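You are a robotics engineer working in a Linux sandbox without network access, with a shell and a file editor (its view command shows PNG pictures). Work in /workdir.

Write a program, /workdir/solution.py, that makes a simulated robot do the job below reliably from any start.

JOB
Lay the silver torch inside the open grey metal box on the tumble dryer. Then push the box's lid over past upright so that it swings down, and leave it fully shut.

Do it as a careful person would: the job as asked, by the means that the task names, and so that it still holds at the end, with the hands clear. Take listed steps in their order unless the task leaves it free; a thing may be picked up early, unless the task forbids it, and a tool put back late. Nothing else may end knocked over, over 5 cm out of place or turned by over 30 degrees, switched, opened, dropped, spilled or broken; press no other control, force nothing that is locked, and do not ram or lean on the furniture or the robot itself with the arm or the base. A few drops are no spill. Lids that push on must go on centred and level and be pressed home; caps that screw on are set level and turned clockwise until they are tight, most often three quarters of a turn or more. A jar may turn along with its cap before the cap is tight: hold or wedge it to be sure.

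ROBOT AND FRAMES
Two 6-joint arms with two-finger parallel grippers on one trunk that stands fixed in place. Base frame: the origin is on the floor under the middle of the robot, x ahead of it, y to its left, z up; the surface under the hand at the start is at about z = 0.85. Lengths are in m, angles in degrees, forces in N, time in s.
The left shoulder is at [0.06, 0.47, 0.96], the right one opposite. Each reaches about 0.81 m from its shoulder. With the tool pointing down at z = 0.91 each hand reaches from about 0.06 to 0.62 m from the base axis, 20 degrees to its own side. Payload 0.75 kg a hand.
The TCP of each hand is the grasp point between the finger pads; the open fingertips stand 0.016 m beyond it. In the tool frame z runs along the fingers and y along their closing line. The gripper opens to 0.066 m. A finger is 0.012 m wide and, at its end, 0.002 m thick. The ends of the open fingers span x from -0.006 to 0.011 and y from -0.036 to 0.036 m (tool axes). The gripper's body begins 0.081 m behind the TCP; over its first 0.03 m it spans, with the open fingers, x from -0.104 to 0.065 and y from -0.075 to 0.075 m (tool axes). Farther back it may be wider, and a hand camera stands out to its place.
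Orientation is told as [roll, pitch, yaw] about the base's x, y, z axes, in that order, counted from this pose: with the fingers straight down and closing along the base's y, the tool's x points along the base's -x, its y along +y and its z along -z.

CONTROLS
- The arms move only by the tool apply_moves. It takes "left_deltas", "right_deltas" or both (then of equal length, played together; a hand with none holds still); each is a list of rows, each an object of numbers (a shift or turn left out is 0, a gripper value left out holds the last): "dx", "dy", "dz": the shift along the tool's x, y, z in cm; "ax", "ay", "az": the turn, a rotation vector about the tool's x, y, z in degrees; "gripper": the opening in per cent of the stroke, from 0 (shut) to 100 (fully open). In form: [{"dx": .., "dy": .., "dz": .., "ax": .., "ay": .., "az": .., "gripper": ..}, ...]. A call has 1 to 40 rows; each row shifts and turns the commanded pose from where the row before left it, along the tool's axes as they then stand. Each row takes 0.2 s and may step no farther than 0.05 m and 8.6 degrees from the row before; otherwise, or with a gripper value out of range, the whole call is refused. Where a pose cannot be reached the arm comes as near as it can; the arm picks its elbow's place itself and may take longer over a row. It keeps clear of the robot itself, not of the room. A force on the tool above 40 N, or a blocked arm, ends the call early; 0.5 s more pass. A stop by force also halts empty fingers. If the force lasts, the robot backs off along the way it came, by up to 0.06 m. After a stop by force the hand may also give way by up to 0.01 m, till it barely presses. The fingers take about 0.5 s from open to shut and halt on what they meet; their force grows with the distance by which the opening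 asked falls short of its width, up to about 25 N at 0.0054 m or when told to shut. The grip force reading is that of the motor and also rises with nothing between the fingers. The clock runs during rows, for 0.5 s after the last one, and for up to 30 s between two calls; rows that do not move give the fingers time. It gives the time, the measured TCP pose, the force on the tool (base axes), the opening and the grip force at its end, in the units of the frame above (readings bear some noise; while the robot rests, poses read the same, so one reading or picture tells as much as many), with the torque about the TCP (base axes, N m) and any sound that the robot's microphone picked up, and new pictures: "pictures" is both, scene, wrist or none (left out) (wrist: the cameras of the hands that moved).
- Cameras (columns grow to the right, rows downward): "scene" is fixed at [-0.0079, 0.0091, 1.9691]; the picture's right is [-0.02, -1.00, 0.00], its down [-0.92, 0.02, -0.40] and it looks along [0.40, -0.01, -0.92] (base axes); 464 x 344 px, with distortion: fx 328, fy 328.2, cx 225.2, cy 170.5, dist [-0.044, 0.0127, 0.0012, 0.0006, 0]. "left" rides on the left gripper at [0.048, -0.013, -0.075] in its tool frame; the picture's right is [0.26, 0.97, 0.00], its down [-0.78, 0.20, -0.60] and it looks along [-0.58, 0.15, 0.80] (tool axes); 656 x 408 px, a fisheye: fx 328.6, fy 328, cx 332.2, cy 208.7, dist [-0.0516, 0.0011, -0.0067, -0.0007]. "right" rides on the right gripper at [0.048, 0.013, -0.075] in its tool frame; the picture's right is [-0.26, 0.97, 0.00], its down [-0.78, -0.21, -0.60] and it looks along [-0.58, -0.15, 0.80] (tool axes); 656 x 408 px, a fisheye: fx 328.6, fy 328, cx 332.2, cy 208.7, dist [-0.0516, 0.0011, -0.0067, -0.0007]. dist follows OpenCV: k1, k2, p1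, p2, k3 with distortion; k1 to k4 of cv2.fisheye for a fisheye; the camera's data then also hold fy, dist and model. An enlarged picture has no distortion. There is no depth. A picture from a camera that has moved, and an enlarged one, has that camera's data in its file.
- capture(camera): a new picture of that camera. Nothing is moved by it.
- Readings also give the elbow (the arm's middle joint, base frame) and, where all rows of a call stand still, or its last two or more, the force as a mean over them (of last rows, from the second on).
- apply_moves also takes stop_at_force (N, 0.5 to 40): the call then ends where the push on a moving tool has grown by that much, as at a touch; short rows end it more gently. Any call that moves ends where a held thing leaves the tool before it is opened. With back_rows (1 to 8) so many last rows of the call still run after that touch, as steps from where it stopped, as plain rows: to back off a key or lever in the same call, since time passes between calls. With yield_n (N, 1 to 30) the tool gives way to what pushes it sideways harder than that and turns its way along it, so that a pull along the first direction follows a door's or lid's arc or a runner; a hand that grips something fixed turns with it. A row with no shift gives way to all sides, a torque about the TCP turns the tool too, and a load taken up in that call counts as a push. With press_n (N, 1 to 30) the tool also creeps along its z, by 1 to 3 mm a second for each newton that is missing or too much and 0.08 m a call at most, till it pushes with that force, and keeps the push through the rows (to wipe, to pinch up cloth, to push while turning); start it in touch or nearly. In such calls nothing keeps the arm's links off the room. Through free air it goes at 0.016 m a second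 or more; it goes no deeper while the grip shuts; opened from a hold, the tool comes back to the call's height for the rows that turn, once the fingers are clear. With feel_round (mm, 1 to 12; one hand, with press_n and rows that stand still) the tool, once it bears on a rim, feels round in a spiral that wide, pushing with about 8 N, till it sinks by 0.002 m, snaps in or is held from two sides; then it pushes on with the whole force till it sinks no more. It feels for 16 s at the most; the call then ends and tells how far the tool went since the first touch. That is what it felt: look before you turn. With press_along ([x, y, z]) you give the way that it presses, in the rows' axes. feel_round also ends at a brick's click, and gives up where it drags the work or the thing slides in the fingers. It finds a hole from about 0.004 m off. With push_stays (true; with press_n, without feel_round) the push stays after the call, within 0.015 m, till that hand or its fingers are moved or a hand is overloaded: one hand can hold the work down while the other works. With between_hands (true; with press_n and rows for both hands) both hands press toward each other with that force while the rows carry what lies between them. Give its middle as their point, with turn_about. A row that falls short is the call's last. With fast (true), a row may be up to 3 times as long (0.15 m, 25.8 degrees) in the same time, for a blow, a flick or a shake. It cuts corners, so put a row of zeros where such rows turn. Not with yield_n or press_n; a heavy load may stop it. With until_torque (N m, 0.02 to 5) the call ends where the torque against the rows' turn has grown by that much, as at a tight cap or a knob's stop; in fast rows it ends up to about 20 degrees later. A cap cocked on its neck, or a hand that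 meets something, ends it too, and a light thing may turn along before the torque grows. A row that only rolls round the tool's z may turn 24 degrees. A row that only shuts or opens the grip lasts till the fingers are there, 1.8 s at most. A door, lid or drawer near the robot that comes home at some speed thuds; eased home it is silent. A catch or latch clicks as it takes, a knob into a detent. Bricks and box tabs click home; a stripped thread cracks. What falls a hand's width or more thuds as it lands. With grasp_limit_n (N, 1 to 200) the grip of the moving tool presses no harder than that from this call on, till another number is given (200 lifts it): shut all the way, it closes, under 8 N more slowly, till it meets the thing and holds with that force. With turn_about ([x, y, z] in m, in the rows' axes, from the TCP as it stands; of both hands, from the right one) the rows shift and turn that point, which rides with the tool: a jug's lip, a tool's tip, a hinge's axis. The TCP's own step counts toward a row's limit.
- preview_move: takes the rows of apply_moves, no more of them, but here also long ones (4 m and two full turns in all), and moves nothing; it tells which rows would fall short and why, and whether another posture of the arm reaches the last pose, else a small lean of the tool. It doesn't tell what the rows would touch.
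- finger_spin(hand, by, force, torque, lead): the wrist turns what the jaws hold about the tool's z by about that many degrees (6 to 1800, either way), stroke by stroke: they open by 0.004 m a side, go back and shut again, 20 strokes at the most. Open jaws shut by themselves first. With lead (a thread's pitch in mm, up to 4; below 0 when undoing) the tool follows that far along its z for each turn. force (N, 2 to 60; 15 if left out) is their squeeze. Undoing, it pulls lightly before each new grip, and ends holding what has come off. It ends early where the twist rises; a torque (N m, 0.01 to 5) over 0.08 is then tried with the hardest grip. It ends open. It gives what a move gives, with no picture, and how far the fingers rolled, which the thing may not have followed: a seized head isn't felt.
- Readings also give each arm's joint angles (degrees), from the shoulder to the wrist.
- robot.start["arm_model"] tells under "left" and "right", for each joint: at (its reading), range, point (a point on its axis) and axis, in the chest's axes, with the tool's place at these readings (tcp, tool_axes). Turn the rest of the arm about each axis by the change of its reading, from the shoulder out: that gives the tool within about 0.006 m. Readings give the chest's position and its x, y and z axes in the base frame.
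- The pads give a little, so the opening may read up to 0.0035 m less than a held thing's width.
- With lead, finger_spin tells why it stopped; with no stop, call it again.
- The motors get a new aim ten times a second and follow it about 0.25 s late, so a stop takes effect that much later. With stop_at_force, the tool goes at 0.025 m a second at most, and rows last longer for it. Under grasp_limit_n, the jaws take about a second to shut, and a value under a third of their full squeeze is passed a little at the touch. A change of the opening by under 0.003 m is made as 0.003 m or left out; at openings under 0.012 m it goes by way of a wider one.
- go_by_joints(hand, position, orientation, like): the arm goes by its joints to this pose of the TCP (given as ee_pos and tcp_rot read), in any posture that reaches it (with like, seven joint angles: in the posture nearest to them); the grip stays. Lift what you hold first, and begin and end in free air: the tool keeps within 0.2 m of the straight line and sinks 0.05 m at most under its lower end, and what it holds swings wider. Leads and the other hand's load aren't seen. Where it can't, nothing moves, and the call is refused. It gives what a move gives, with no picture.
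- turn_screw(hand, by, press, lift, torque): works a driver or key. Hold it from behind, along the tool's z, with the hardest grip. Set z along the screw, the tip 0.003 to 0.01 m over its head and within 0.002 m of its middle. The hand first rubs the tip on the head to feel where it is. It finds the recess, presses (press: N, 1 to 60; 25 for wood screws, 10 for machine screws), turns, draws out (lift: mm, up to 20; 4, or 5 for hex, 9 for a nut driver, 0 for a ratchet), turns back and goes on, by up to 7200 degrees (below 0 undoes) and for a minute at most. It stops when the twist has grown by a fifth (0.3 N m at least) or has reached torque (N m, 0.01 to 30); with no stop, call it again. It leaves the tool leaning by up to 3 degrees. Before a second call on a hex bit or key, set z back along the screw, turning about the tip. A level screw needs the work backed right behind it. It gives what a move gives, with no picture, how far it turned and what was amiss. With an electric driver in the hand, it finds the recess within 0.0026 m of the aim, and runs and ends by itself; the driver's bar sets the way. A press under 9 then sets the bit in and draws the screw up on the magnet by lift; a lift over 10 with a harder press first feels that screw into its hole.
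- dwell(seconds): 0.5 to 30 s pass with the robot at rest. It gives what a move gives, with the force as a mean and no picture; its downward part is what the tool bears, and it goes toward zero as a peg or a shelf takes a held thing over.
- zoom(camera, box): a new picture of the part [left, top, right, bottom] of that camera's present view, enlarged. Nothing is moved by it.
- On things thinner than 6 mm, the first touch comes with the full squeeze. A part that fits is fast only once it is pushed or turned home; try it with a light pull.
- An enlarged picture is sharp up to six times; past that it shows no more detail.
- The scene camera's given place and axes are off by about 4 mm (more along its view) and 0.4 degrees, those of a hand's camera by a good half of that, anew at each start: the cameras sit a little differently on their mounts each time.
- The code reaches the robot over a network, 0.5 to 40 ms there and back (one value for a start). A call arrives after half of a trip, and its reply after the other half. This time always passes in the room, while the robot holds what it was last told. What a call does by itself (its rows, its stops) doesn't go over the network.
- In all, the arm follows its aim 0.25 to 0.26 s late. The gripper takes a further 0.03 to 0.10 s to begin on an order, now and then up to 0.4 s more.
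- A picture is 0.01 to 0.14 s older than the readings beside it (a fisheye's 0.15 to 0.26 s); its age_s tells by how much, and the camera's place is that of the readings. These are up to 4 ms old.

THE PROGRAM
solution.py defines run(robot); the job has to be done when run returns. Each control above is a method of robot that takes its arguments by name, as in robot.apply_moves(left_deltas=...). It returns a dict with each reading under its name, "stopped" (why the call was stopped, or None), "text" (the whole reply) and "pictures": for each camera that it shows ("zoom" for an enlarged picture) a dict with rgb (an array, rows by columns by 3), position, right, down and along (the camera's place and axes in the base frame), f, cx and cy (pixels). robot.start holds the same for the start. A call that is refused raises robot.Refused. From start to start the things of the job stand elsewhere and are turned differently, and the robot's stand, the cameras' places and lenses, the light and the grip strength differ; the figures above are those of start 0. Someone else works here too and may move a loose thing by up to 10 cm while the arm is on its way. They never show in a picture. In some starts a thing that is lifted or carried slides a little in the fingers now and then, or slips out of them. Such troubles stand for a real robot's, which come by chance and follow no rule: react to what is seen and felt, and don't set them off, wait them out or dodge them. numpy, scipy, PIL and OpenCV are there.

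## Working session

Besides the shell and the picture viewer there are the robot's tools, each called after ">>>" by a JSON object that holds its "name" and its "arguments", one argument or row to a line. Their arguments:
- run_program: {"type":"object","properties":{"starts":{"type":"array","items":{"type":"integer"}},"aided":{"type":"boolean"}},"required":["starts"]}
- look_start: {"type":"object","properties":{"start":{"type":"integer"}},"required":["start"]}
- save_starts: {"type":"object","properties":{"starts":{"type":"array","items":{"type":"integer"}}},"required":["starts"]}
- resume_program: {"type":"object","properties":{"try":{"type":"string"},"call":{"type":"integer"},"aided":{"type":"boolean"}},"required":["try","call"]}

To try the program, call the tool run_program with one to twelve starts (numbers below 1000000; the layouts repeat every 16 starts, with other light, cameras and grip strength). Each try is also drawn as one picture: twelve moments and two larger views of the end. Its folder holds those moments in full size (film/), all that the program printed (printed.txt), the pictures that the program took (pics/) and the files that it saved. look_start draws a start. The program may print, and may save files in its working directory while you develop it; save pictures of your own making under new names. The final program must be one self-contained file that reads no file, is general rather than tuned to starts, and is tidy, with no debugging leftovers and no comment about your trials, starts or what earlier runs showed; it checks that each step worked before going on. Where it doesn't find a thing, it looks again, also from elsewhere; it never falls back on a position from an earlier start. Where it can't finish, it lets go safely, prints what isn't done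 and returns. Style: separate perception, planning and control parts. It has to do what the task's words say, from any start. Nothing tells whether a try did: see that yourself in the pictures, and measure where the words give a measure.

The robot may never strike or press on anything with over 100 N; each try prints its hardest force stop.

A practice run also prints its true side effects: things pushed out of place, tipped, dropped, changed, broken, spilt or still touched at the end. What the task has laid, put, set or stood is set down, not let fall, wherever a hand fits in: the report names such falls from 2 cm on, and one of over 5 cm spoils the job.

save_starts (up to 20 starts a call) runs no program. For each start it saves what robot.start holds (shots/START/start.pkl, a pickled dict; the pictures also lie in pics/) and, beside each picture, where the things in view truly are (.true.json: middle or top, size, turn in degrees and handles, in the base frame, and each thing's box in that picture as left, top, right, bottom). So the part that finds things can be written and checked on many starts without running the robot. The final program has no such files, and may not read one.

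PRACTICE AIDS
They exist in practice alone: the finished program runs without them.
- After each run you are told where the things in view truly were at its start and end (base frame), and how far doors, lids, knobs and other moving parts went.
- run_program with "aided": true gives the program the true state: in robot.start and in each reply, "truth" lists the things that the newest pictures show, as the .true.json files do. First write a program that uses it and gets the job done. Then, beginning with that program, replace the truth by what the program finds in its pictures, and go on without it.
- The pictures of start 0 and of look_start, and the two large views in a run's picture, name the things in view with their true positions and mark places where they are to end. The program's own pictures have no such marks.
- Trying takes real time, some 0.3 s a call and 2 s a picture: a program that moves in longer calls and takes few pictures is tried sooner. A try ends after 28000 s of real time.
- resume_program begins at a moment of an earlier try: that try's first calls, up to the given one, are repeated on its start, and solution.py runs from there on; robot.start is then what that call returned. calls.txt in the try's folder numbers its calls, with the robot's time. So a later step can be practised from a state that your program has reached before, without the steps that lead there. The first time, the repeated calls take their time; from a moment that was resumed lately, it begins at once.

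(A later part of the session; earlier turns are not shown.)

```bash
cd /workdir; for s in 300 305 307; do echo "=== $s"; tail -n 8 runs/010_start$s/printed.txt | cut -c1-200; cut -c1-170 runs/010_start$s/out.txt; done
```

```text
=== 300
      TRUE 0 torch [0.454, 0.158, 0.872, -43.0, 0.0]
      TRUE 0 cash box [0.495, -0.009, 0.854, 180.0, 0.0]
  2 box 0.363 [0.495 -0.007 0.141]
  4 torch 1.07 [0.452 0.161 -42.0] -15.7 0.869 at [0.448 0.159 0.869]
  5 plan 0.0356 [-42.0 21.5 0.0] 1
 10 bias 0.411 [0.1 3.8 1.5 0.4 0.3 0.1]
 13 box 0.368 [0.495 -0.007 0.037]
 15 by hand 7 0.84 True [-2.6 6.9 3.6 -1.5 -1.8 -0.4 -3.3]
 17 by hand 7 0.838 True [-0.0 5.2 2.7 -1.4 -1.1 -0.1 -1.7]
 20 grasp [2.4 0.5 -0.5] 3.83 0.0581
 23 gripped [1.4 1.3 -1.1] 0.0269 33
 24 by hand 6 0.659 True [1.1 -0.1 1.1 3.5 -2.5 -1.4]
      TRUE 25 torch [0.45, 0.161, 0.872, -43.0, 0.0]
=== 305
      TRUE 0 torch [0.383, 0.326, 0.872, -139.0, 0.0]
      TRUE 0 cash box [0.445, -0.009, 0.854, 180.0, 0.0]
  2 box 0.379 [0.439 -0.007 0.370]
  4 torch 1.28 [0.376 0.325 -138.6] -17.4 0.869 at [0.375 0.323 0.869]
  5 plan 0.0357 [-138.6 17.9 0.0] 1
 10 bias 0.46 [-19.8 -7.2 11.7 -3.8 1.2 1.1]
 13 box 0.379 [0.439 -0.007 0.378]
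      TRUE 14 torch [0.393, 0.247, 0.872, -128.0, 32.0]
      TRUE 15 torch [0.392, 0.248, 0.872, -128.0, 37.0]
 15 by hand 7 0.909 True [-6.2 4.4 11.7 2.4 -2.1 2.3 1.4]
 17 by hand 7 0.0044 True [-5.2 6.3 17.0 1.5 -4.4 0.6 -9.0]
Looking again, as the hand's camera does not show the torch where it was.
 22 box 0.375 [0.439 -0.007 0.379]
 24 torch 1.21 [0.385 0.247 -129.7] 17.2 0.869 at [0.380 0.284 0.869]
 25 plan 0.0357 [-129.7 17.9 0.0] 1
 30 bias 0.434 [-19.4 -8.5 11.6 -3.4 1.4 1.1]
 33 box 0.372 [0.438 -0.008 0.464]
 35 by hand 7 0.967 True [-5.7 -7.4 10.8 -0.5 -2.5 3.6 0.5]
=== 307
      TRUE 0 torch [0.531, 0.332, 0.872, 68.0, 0.0]
      TRUE 0 cash box [0.545, 0.091, 0.854, 180.0, 0.0]
  2 box 0.331 [0.293 0.047 89.6]
  4 torch 1.12 [0.534 0.327 68.3] -1.55 0.869 at [0.532 0.323 0.869]
  5 plan 0.0357 [68.3 17.9 -0.0] 1
 10 bias 0.145 [-1.1 -18.8 31.2 -2.6 -4.6 -1.7]
Looking again, as the hand's camera does not show the box where it was.
 14 box 0.327 [0.293 0.047 89.6]
 16 torch 1.15 [0.534 0.327 68.4] -5.85 0.869 at [0.527 0.346 0.869]
 17 plan 0.0357 [68.4 17.9 -0.0] 1
 22 bias 0.0906 [-4.7 -16.0 17.8 -3.2 -4.6 -2.9]
Looking again, as the hand's camera does not show the box where it was.
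 26 box 0.327 [0.293 0.047 89.6]
 28 torch 1.15 [0.534 0.327 68.4] -5.81 0.869 at [0.527 0.346 0.869]
 29 plan 0.0357 [68.4 17.9 -0.0] 1
 34 bias 0.146 [-0.2 -19.4 31.2 -2.6 -4.4 -1.6]
Looking again, as the hand's camera does not show the box where it was.
 38 box 0.328 [0.293 0.047 89.6]
 40 torch 1.15 [0.534 0.327 68.4] -5.92 0.869 at [0.527 0.346 0.869]
 41 plan 0.0357 [68.4 17.9 -0.0] 1
 46 bias 0.151 [0.1 -17.5 31.0 -2.8 -4.2 -1.7]
Looking again, as the hand's camera does not show the box where it was.
 50 box 0.33 [0.293 0.047 89.6]
 52 torch 1.14 [0.534 0.327 68.4] -2.49 0.869 at [0.526 0.345 0.869]
 53 plan 0.0357 [68.4 17.9 -0.0] 1
 58 bias 0.1 [-6.2 -18.3 17.4 -3.3 -5.5 -1.5]
Looking again, as the hand's camera does not show the box where it was.
 62 box 0.366 [0.294 0.137 89.9]
 64 torch 1.14 [0.534 0.327 68.5] -5.88 0.869 at [0.527 0.346 0.869]
 65 plan 0.0355 [-111.6 8.1 1.4] 1
 70 bias 0.123 [-6.9 -0.7 -2.5 0.0 -2.2 2.9]
Looking again, as the hand's camera does not show the box where it was.
```

```bash
cd /workdir; ls runs | tail -15; ls runs/010_start300 runs/010_start305 runs/010_start307; for s in 300 305 307; do echo == $s; cut -c1-200 runs/010_start$s/out.txt | tail -12; tail -3 runs/010_start$s/calls.txt | cut -c1-200; done; free -m; wc -l dev/src/*.py
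```

```text
009_start213
009_start214
009_start215
010_start300
010_start301
010_start302
010_start303
010_start304
010_start305
010_start306
010_start307
010_start308
010_start309
010_start310
010_start311
runs/010_start300:
calls.txt
film
film.png
out.txt
pics
printed.txt
solution.py

runs/010_start305:
calls.txt
film
film.png
out.txt
pics
printed.txt
solution.py

runs/010_start307:
calls.txt
film
film.png
out.txt
pics
printed.txt
solution.py
== 300
      TRUE 0 cash box [0.495, -0.009, 0.854, 180.0, 0.0]
  2 box 0.363 [0.495 -0.007 0.141]
  4 torch 1.07 [0.452 0.161 -42.0] -15.7 0.869 at [0.448 0.159 0.869]
  5 plan 0.0356 [-42.0 21.5 0.0] 1
 10 bias 0.411 [0.1 3.8 1.5 0.4 0.3 0.1]
 13 box 0.368 [0.495 -0.007 0.037]
 15 by hand 7 0.84 True [-2.6 6.9 3.6 -1.5 -1.8 -0.4 -3.3]
 17 by hand 7 0.838 True [-0.0 5.2 2.7 -1.4 -1.1 -0.1 -1.7]
 20 grasp [2.4 0.5 -0.5] 3.83 0.0581
 23 gripped [1.4 1.3 -1.1] 0.0269 33
 24 by hand 6 0.659 True [1.1 -0.1 1.1 3.5 -2.5 -1.4]
      TRUE 25 torch [0.45, 0.161, 0.872, -43.0, 0.0]
24 56.2 s capture
25 60.0 s apply_moves
26 62.1 s apply_moves
== 305
 13 box 0.379 [0.439 -0.007 0.378]
      TRUE 14 torch [0.393, 0.247, 0.872, -128.0, 32.0]
      TRUE 15 torch [0.392, 0.248, 0.872, -128.0, 37.0]
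 15 by hand 7 0.909 True [-6.2 4.4 11.7 2.4 -2.1 2.3 1.4]
 17 by hand 7 0.0044 True [-5.2 6.3 17.0 1.5 -4.4 0.6 -9.0]
Looking again, as the hand's camera does not show the torch where it was.
 22 box 0.375 [0.439 -0.007 0.379]
 24 torch 1.21 [0.385 0.247 -129.7] 17.2 0.869 at [0.380 0.284 0.869]
 25 plan 0.0357 [-129.7 17.9 0.0] 1
 30 bias 0.434 [-19.4 -8.5 11.6 -3.4 1.4 1.1]
 33 box 0.372 [0.438 -0.008 0.464]
 35 by hand 7 0.967 True [-5.7 -7.4 10.8 -0.5 -2.5 3.6 0.5]
35 98.2 s capture
36 102.5 s apply_moves
37 102.6 s capture
== 307
 46 bias 0.151 [0.1 -17.5 31.0 -2.8 -4.2 -1.7]
Looking again, as the hand's camera does not show the box where it was.
 50 box 0.33 [0.293 0.047 89.6]
 52 torch 1.14 [0.534 0.327 68.4] -2.49 0.869 at [0.526 0.345 0.869]
 53 plan 0.0357 [68.4 17.9 -0.0] 1
 58 bias 0.1 [-6.2 -18.3 17.4 -3.3 -5.5 -1.5]
Looking again, as the hand's camera does not show the box where it was.
 62 box 0.366 [0.294 0.137 89.9]
 64 torch 1.14 [0.534 0.327 68.5] -5.88 0.869 at [0.527 0.346 0.869]
 65 plan 0.0355 [-111.6 8.1 1.4] 1
 70 bias 0.123 [-6.9 -0.7 -2.5 0.0 -2.2 2.9]
Looking again, as the hand's camera does not show the box where it was.
69 202.0 s capture
70 203.4 s apply_moves
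71 210.0 s apply_moves
               total        used        free      shared  buff/cache   available
Mem:            3984         340        3673          13         189        3644
Swap:              0           0           0
  176 dev/src/1_geometry.py
  310 dev/src/2a_core.py
  181 dev/src/2b_find.py
  127 dev/src/2c_cameras.py
  236 dev/src/3_planning.py
  160 dev/src/4_arm.py
  221 dev/src/5_job.py
 1411 total
```

```bash
cd /workdir/dev; cat src/1_geometry.py src/2a_core.py
```

```text
"""Lay the torch in the open box on the dryer, then tip the box's lid shut.

The file has four parts: geometry, perception, planning and control. The scene
camera finds the things, the hand cameras place them against the fingers, the left
hand moves the torch and the right hand pushes the lid. Units: metres and degrees.
"""
from contextlib import suppress
from dataclasses import dataclass, replace

import cv2
import numpy as np
from scipy.ndimage import binary_fill_holes

# ======================================================================================
# Geometry: shapes of the things and of the hand, and shared mathematics
# ======================================================================================

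TOP_Z = 0.85
UP = np.array([0.0, 0.0, 1.0])
TOOL_DOWN = np.diag([-1.0, 1.0, -1.0])
STROKE = 0.066
CLUTTER_HEIGHTS = (0.012, 0.075)    # of small things such as pegs, and of their basket

# Box frame: x along the hinge, y from the hinge to the lock, origin under its middle.
BOX_HALF = np.array([0.124, 0.0845])
BOX_HEIGHT = 0.0525
BOX_FLOOR = 0.004
BOX_WALL = 0.002
HINGE = np.array([0.0, -0.0855, 0.0535])
LID_DEPTH = 0.024
LID_OPEN = 105.0

# Torch frame: x along its axis towards the head, z up, origin in its middle.
TORCH_STATIONS = np.array([-0.083, 0.023, 0.045, 0.083])
TORCH_RADII = np.array([0.0147, 0.0147, 0.0215, 0.0215])
TORCH_BALANCE = 0.01
TORCH_SLOPE = 3.2
TORCH_AXIS_HEIGHT = 0.0195
GROOVES = np.array([0.052, 0.058, 0.0645])
SWITCH = np.array([0.009, 0.0, 0.016])
SWITCH_HALF = (0.009, 0.0055)
USUAL_ROLL = -18.0      # how far round from the top the switch is, unless the torch has rolled


def rot(axis, degrees):
    """Rotation matrices about axis 0, 1 or 2, for a number or an array of angles."""
    angle = np.radians(np.asarray(degrees, float))
    i, j = (axis + 1) % 3, (axis + 2) % 3
    matrix = np.zeros(angle.shape + (3, 3))
    matrix[..., axis, axis] = 1
    matrix[..., i, i] = matrix[..., j, j] = np.cos(angle)
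    matrix[..., j, i] = np.sin(angle)
    matrix[..., i, j] = -np.sin(angle)
    return matrix


def wrap(degrees):
    return (degrees + 180.0) % 360.0 - 180.0


def norm(vectors):
    return np.linalg.norm(vectors, axis=-1)


def unit(vectors):
    return vectors / np.maximum(norm(vectors), 1e-12)[..., None]


def vec(*parts):
    return np.stack(np.broadcast_arrays(*parts), -1).astype(float)


def rotation_vector(matrix):
    return np.degrees(cv2.Rodrigues(matrix)[0].ravel())


@dataclass(frozen=True)
class Frame:
    """A rigid placement, or a batch of them along leading axes."""
    origin: np.ndarray
    axes: np.ndarray

    def __call__(self, points):
        return points @ np.swapaxes(self.axes, -1, -2) + self.origin[..., None, :]

    def __matmul__(self, inner):
        shift = (self.axes @ inner.origin[..., None])[..., 0]
        return Frame(self.origin + shift, self.axes @ inner.axes)

    def inverse(self):
        back = np.swapaxes(self.axes, -1, -2)
        return Frame(-(back @ self.origin[..., None])[..., 0], back)

    def shifted(self, shift):
        return Frame(self.origin + shift, self.axes)

    def rolled(self, degrees):
        return Frame(self.origin, self.axes @ rot(0, degrees))

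    @property
    def roll(self):
        return np.degrees(np.arctan2(self.axes[..., 2, 1], self.axes[..., 2, 2]))

    @property
    def heading(self):
        return np.degrees(np.arctan2(self.axes[..., 1, 0], self.axes[..., 0, 0]))


def tool_axes(yaw, pitch, roll):
    """Tool pointing down, then pitched towards the heading `yaw` and rolled about it."""
    return rot(2, yaw) @ rot(0, roll) @ rot(1, -np.asarray(pitch)) @ TOOL_DOWN


def tool_angles(axes):
    """The yaw, pitch and roll of tool_axes."""
    m = axes @ TOOL_DOWN
    return np.degrees([np.arctan2(-m[0, 1], m[1, 1]), np.arctan2(m[2, 0], m[2, 2]),
                       np.arcsin(m[2, 1])])


def lying_torch(x, y, heading, ground=TOP_Z):
    return Frame(vec(x, y, ground + TORCH_AXIS_HEIGHT), rot(2, heading) @ rot(1, -TORCH_SLOPE))


def resting_torch(x, y, heading, box):
    """The torch at this place, borne by the top, the box's floor or the box's rim."""
    stations = np.linspace(-0.081, 0.081, 55)
    local = (box.inverse() @ lying_torch(x, y, heading))(vec(stations, 0, 0))
    inward = (BOX_HALF - np.abs(local[:, :2])).min(-1)
    ground = np.where(inward > 0, BOX_FLOOR, 0.0)
    if inward.max() > 0.008 and inward.min() < -0.004:
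        ground[np.abs(inward) < 0.003] = BOX_HEIGHT
    height = TOP_Z + ground + torch_radius(stations)
    tail, head = np.ix_(np.flatnonzero(stations < TORCH_BALANCE), np.flatnonzero(stations > TORCH_BALANCE))
    slope = (height[head] - height[tail]) / (stations[head] - stations[tail])
    middle = height[tail] - slope * stations[tail]
    best = np.unravel_index((middle + slope * TORCH_BALANCE).argmax(), slope.shape)
    rise = np.degrees(np.arctan(slope[best]))
    return Frame(vec(x, y, middle[best]), rot(2, heading) @ rot(1, -rise))


def standing_box(x, y, heading):
    return Frame(vec(x, y, TOP_Z), rot(2, heading))


def placing(frame):
    return np.array([*frame.origin[:2], frame.heading])


def lid_frame(angle):
    """The lid in the box frame; at angle 0 its points have their box coordinates."""
    turn = rot(0, angle)
    return Frame(HINGE - turn @ HINGE, turn)


def torch_radius(station):
    return np.interp(station, TORCH_STATIONS, TORCH_RADII)


def maximise(score, mean, spread, rounds=25, count=400):
    """Cross-entropy search. `score` rates an array of parameter rows at once."""
    random = np.random.default_rng(0)
    mean, root = np.asarray(mean, float), np.diag(np.asarray(spread, float))
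    best, best_value = mean, -np.inf
    for tries in [8 * count] + [count] * rounds:
        rows = mean + random.standard_normal((tries, len(mean))) @ root.T
        rows[0] = best
        values = score(rows)
        elite = rows[np.argsort(-values)[:count // 8]]
        best, best_value = elite[0], values.max()
        scatter = (elite - mean).T @ (elite - mean) / len(elite)
        root = np.linalg.cholesky(0.75 * scatter + 0.25 * root @ root.T)
        mean = elite.mean(0)
    return best, best_value


# ======================================================================================
# Perception: the shapes of the box and the torch are fitted to the edges in pictures
# ======================================================================================

DIRECTIONS = 16


class EdgeMap:
    """For each direction, how well each pixel agrees with an edge that brightens that way."""

    def __init__(self, rgb, usable):
        self.light = cv2.GaussianBlur(np.log(rgb.astype(np.float32).mean(-1) + 12), (0, 0), 1.0)
        gx, gy = (cv2.Sobel(self.light, cv2.CV_32F, *order, scale=1 / 8) for order in ((1, 0), (0, 1)))
        size = np.hypot(gx, gy) + 1e-6
        self.detail = cv2.GaussianBlur(size ** 2 / (size ** 2 + 0.02 ** 2), (0, 0), 1.0)
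        rows, columns = np.indices(size.shape, np.float32)
        beside = [cv2.remap(size, columns + sign * gx / size, rows + sign * gy / size,
                            cv2.INTER_LINEAR) for sign in (-1, 1)]
        faint = max(3 * np.median(size[usable]), 0.008) if usable.any() else 1
        self.strength = (size >= np.maximum(*beside)) * usable * size / (size + 2 * faint)
        self.angle = np.degrees(np.arctan2(gy, gx))
        self.levels = {}

    def level(self, blur):
        if blur not in self.levels:
            maps = []
            for direction in np.arange(DIRECTIONS) * 360 / DIRECTIONS:
                agreeing = self.strength * np.exp(-(wrap(self.angle - direction) / 24) ** 2)
                spread = cv2.GaussianBlur(agreeing.astype(np.float32), (0, 0), blur)
                maps.append(np.tanh(spread * blur * 3.2))
            maps = np.array(maps)
            self.levels[blur] = maps - maps.mean(0)
        return self.levels[blur]


@dataclass(frozen=True)
class Outline:
    """Edge samples of a thing. Seen along a ray, the side towards ray x tangent should be
    the brighter one; `reverse` is what an edge of the opposite sense counts."""
    points: np.ndarray
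    tangents: np.ndarray
    weight: np.ndarray
    reverse: np.ndarray

    @staticmethod
    def join(parts):
        columns = [(points, np.broadcast_to(tangents, points.shape),
                    np.broadcast_to(weight, len(points)), np.broadcast_to(reverse, len(points)))
                   for points, tangents, weight, reverse in parts]
        return Outline(*(np.concatenate(column) for column in zip(*columns)))

    def only(self, keep):
        return Outline(self.points[keep], self.tangents[keep], self.weight[keep], self.reverse[keep])


def direction_index(tangents):
    angle = np.degrees(np.arctan2(tangents[..., 1], tangents[..., 0])) + 90
    return np.round(angle * DIRECTIONS / 360).astype(int) % DIRECTIONS


class View:
    """A picture with its camera. An enlarged picture knows the whole that it is part of."""

    def __init__(self, picture, name=None, whole=None):
        self.picture, self.rgb = picture, picture["rgb"]
        self.name, self.whole = name, whole or self
        self.camera = Frame(np.array(picture["position"]),
                            np.column_stack([picture[k] for k in ("right", "down", "along")]))
        self.usable = np.zeros(self.rgb.shape[:2], bool)
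        self.usable[3:-3, 3:-3] = True
        self._edges = None

    @property
    def edges(self):
        self._edges = self._edges or EdgeMap(self.rgb, self.usable)
        return self._edges

    def project(self, points):
        p = self.picture
        x, y, z = np.moveaxis((points - self.camera.origin) @ self.camera.axes, -1, 0)
        if p.get("model") == "fisheye":
            off_axis = np.maximum(np.hypot(x, y), 1e-9)
            angle = np.minimum(np.arctan2(off_axis, z), 1.4)
            scale = angle * np.polyval([*p["dist"][::-1], 1], angle ** 2) / off_axis
            a, b = x * scale, y * scale
        else:
            a, b = x / z, y / z
            if p.get("model") == "radial":
                k1, k2, p1, p2, k3 = p["dist"]
                r2 = a * a + b * b
                gain = np.polyval([k3, k2, k1, 1], r2)
                a, b = (a * gain + 2 * p1 * a * b + p2 * (r2 + 2 * a * a),
                        b * gain + 2 * p2 * a * b + p1 * (r2 + 2 * b * b))
        return vec(p["cx"] + p["f"] * a, p["cy"] + p.get("fy", p["f"]) * b)

    def pixels(self, points):
        height, width = self.usable.shape
        u, v = np.moveaxis(np.round(self.project(points)).astype(int), -1, 0)
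        return np.clip(v, 0, height - 1), np.clip(u, 0, width - 1)

    def sees(self, points):
        return self.usable[self.pixels(points)]

    def cover(self, points, margin):
        """The part of the picture that the points span."""
        hull = cv2.convexHull(np.round(self.project(points)).astype(np.int32))
        cover = np.zeros(self.usable.shape, np.uint8)
        cv2.fillConvexPoly(cover, hull, 1)
        cv2.polylines(cover, [hull], True, 1, 2 * margin)
        return cover > 0

    def matcher(self, outline, near, blur):
        """A function that rates placements of the outline, all close to `near`, from 0 to 1."""
        points = near(outline.points)
        outline = outline.only(self.sees(points))
        points, ahead = near(outline.points), near(outline.points + 0.001 * outline.tangents)
        index = direction_index(self.project(ahead) - self.project(points))
        opposite = (index + DIRECTIONS // 2) % DIRECTIONS
        maps = self.edges.level(blur)
        weight = outline.weight / max(outline.weight.sum(), 10)

        def rate(frames):
            v, u = self.pixels(frames(outline.points))
            return np.maximum(maps[index, v, u], outline.reverse * maps[opposite, v, u]) @ weight

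        return rate

    def from_above(self, centre, half, cell):
        """The level area round `centre` as a camera in the same place would see it, if it
        looked straight down. A thing then keeps its look wherever it lies in the area."""
        x, y = (np.arange(c + h, c - h, -cell) for c, h in zip(centre, half))
        grid = vec(x[:, None], y, centre[2])
        u, v = np.moveaxis(self.project(grid).astype(np.float32), -1, 0)
        rgb = cv2.remap(self.rgb, u, v, cv2.INTER_CUBIC, borderMode=cv2.BORDER_REPLICATE)
        eye = self.camera.origin
        plan = View({"rgb": rgb, "position": eye, "right": (0, -1, 0), "down": (-1, 0, 0),
                     "along": (0, 0, -1), "f": (eye[2] - centre[2]) / cell,
                     "cx": (y[0] - eye[1]) / cell, "cy": (x[0] - eye[0]) / cell})
        plan.usable &= self.sees(grid)
        return plan, grid


class HandView(View):
    """A hand camera's picture, without the fingers and the dark rim of the lens."""

    def __init__(self, picture, tool, width, name=None):
        super().__init__(picture, name)
        self.tool = tool
        rows, columns = np.indices(self.usable.shape)
        self.usable &= np.hypot(columns - picture["cx"], rows - picture["cy"]) < 0.95 * picture["f"]
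        fingers = np.zeros(self.usable.shape, bool)
        for side in (-1, 1):
            finger = [(x, side * (width / 2 + y), 0.016 - 0.062 * f) for f in np.linspace(0, 1.4, 12)
                      for x in (-0.006 - 0.022 * f, 0.011 + 0.019 * min(f, 1))
                      for y in (0, 0.002 + 0.03 * f)]
            fingers |= self.cover(tool(np.array(finger)), 9)
        grey = cv2.GaussianBlur(self.rgb.mean(-1), (0, 0), 1.5)
        black = fingers & (grey < 1.5 * np.percentile(grey[fingers & self.usable], 35) + 6)
        self.usable &= cv2.dilate(black.astype(np.uint8), np.ones((11, 11))) == 0


def rectangle_edges(half, z, step=0.008):
    """Points and tangents round a level rectangle, without its rounded corners."""
    points, tangents = [], []
    for axis, sign in ((0, 1), (0, -1), (1, 1), (1, -1)):
        reach = half[axis] - 0.012
        along = np.linspace(-reach, reach, int(2 * reach / step) + 1)
        points.append(vec(along, sign * half[1], z) if axis == 0 else vec(sign * half[0], along, z))
        tangents.append(np.tile(np.eye(3)[axis] * (sign if axis == 0 else -sign), (len(along), 1)))
    return np.concatenate(points), np.concatenate(tangents)


def shell_hit(eye, rays, closed_z, open_z):
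    """Distance along each ray to a tray with the box's footprint; infinite where it misses."""
    low, high = vec(*-BOX_HALF, min(closed_z, open_z)), vec(*BOX_HALF, max(closed_z, open_z))
    nearest = np.full(len(rays), np.inf)
    for axis, place in ((0, low[0]), (0, high[0]), (1, low[1]), (1, high[1]), (2, closed_z)):
        distance = (place - eye[axis]) / (rays[:, axis] + 1e-12)
        hit = eye + distance[:, None] * rays
        inside = ((hit > low - 1e-6) & (hit < high + 1e-6)).all(-1) & (distance > 0)
        nearest = np.where(inside, np.minimum(nearest, distance), nearest)
    return nearest


def box_outline(eye, lid_angle, parts=("body", "lid")):
    """The edges of the box that can be seen from `eye`, in the box frame."""
    lid, lid_top = lid_frame(lid_angle), HINGE[2] + LID_DEPTH
    edges = []
    if "body" in parts:
        edges += [(*rectangle_edges(BOX_HALF, BOX_HEIGHT), 1.3, 1),
                  (*rectangle_edges(BOX_HALF - 0.002, 0.001), 0.25, 1),
                  (*rectangle_edges(BOX_HALF - 0.005, BOX_FLOOR), 0.8, 1)]
    if "lid" in parts:
        for z in (HINGE[2], lid_top):
            points, tangents = rectangle_edges(BOX_HALF, z)
            edges.append((lid(points), tangents @ lid.axes.T, 1, 1))
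    edges = Outline.join(edges)

    def first_hit(points):
        rays = unit(points - eye)
        return np.minimum(shell_hit(eye, rays, BOX_FLOOR, BOX_HEIGHT),
                          shell_hit(lid.inverse()(eye[None])[0], rays @ lid.axes, lid_top, HINGE[2]))

    aside = 0.004 * unit(np.cross(edges.points - eye, edges.tangents))
    free = [np.isinf(first_hit(edges.points + sign * aside)) for sign in (1, -1)]
    against_room = free[0] != free[1]
    tangents = np.where((against_room & free[1])[:, None], -edges.tangents, edges.tangents)
    outline = Outline(edges.points, tangents, edges.weight * np.where(against_room, 1, 0.75),
                      np.where(against_room, 0.5, 1))
    return outline.only(first_hit(edges.points) > norm(edges.points - eye) - 0.003)


def shows_switch(eye, within=73):
    return abs(np.degrees(np.arctan2(eye[1], eye[2] - SWITCH[2]))) < within


def torch_outline(eye):
    """The edges of the torch that can be seen from `eye`, in the torch frame."""
    axis = np.array([1.0, 0, 0])
    towards = unit(eye * (0, 1, 1))
    across = np.cross(axis, towards)
    parts = []
    stations = np.linspace(-0.078, 0.08, 40)
    flare = (torch_radius(stations + 0.001) - torch_radius(stations - 0.001)) / 0.002
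    radii = torch_radius(stations)
    lean = np.clip((radii + flare * (eye[0] - stations)) / norm(eye[1:]), -0.95, 0.95)[:, None]
    for side in (-1, 1):
        outward = lean * towards + side * np.sqrt(1 - lean ** 2) * across
        parts.append((stations[:, None] * axis + radii[:, None] * outward,
                      axis + flare[:, None] * outward, 1 + (stations > TORCH_STATIONS[1]) * 0.5, 1))
    angles = np.radians(np.linspace(-60, 60, 8))[:, None]
    outward = np.cos(angles) * towards + np.sin(angles) * across
    for station in (-0.082, -0.064, *GROOVES, 0.083):
        end = abs(station) > 0.08
        rim = -outward if end and (eye[0] - station) * station > 0 else outward
        parts.append((station * axis + torch_radius(station) * rim, np.cross(axis, rim),
                      1 if end else 0.3, 1))
    for side in (-1, 1) if shows_switch(eye) else ():
        long = vec(np.linspace(-0.006, 0.006, 5), side * SWITCH_HALF[1], 0)
        short = vec(side * SWITCH_HALF[0], np.linspace(-0.003, 0.003, 3), 0)
        parts += [(SWITCH + long, -side * axis, 2, 0), (SWITCH + short, (0, side, 0), 2, 0)]
    return Outline.join(parts)


def eye_in(frame, view):
    return frame.inverse()(view.camera.origin[None])[0]


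def fit(views, rater, place, start, spread, blurs, prior=0.0):
    """Search, coarse to fine, for the parameters with which `place(view, rows)` makes a
    thing match the views. Returns them and the worst match. `rater(view, near, blur)` gives the
    function that rates placements; `prior` is the cost of straying by one `spread`."""
    start, spread = np.asarray(start, float), np.asarray(spread, float)
    row = start
    for blur in blurs:
        rates = [rater(view, place(view, row), blur) for view in views]

        def matches(rows):
            return [rate(place(view, rows)) for view, rate in zip(views, rates)]

        def score(rows):
            return np.mean(matches(rows), 0) - prior * (((rows - start) / spread) ** 2).sum(-1)

        row, _ = maximise(score, row, spread * max(blur / blurs[0], 0.25), 14, 50 * len(start) + 50)
    return row, float(min(matches(row)))


def sweep(view, outline_at, place, centre, half, cell, count):
    """Try `place(x, y, heading)` all over an area. Returns the best few x, y, heading."""
    plan, grid = view.from_above(centre, half, cell)
    height, width = plan.usable.shape
    pad = int(0.3 / cell)
    maps = np.pad(plan.edges.level(1.6), ((0, 0), (pad, pad), (pad, pad)))
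    middle = plan.project(np.asarray(centre))
    best, best_heading = np.full((height, width), -np.inf), np.zeros((height, width))
    for heading in range(-180, 180, 5):
        frame = place(centre[0], centre[1], heading)
        outline = outline_at(eye_in(frame, plan)).only(slice(None, None, 2))
        pixels = plan.project(frame(outline.points))
        index = direction_index(plan.project(frame(outline.points + 0.001 * outline.tangents)) - pixels)
        corners = np.clip(np.round(pixels - middle).astype(int) + pad, 0, 2 * pad)
        total = np.zeros((height, width), np.float32)
        for (u, v), k, weight, reverse in zip(corners, index, outline.weight, outline.reverse):
            window = maps[:, v:v + height, u:u + width]
            opposite = window[(k + DIRECTIONS // 2) % DIRECTIONS]
            total += float(weight) * np.maximum(window[k], float(reverse) * opposite)
        total /= outline.weight.sum()
        best_heading[total > best] = heading
        best = np.maximum(best, total)
    return [np.array([*grid[at][:2], best_heading[at]]) for at in peaks(best, grid, 0.025, count)]


def bias_of(rows):
    """Rows of shift and turn as a Frame: how a hand truly lies from where it is read."""
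    return Frame(rows[..., :3], rot(2, rows[..., 5]) @ rot(1, rows[..., 4]) @ rot(0, rows[..., 3]))


def truly(tool, bias):
    return Frame(tool.origin + bias.origin, bias.axes @ tool.axes)


def as_read(tool, bias):
    return Frame(tool.origin - bias.origin, bias.axes.T @ tool.axes)


def apparent(thing, view, bias):
    """Where a thing seems to be in a hand's picture when the hand has this bias."""
    return view.tool @ truly(view.tool, bias).inverse() @ thing
```

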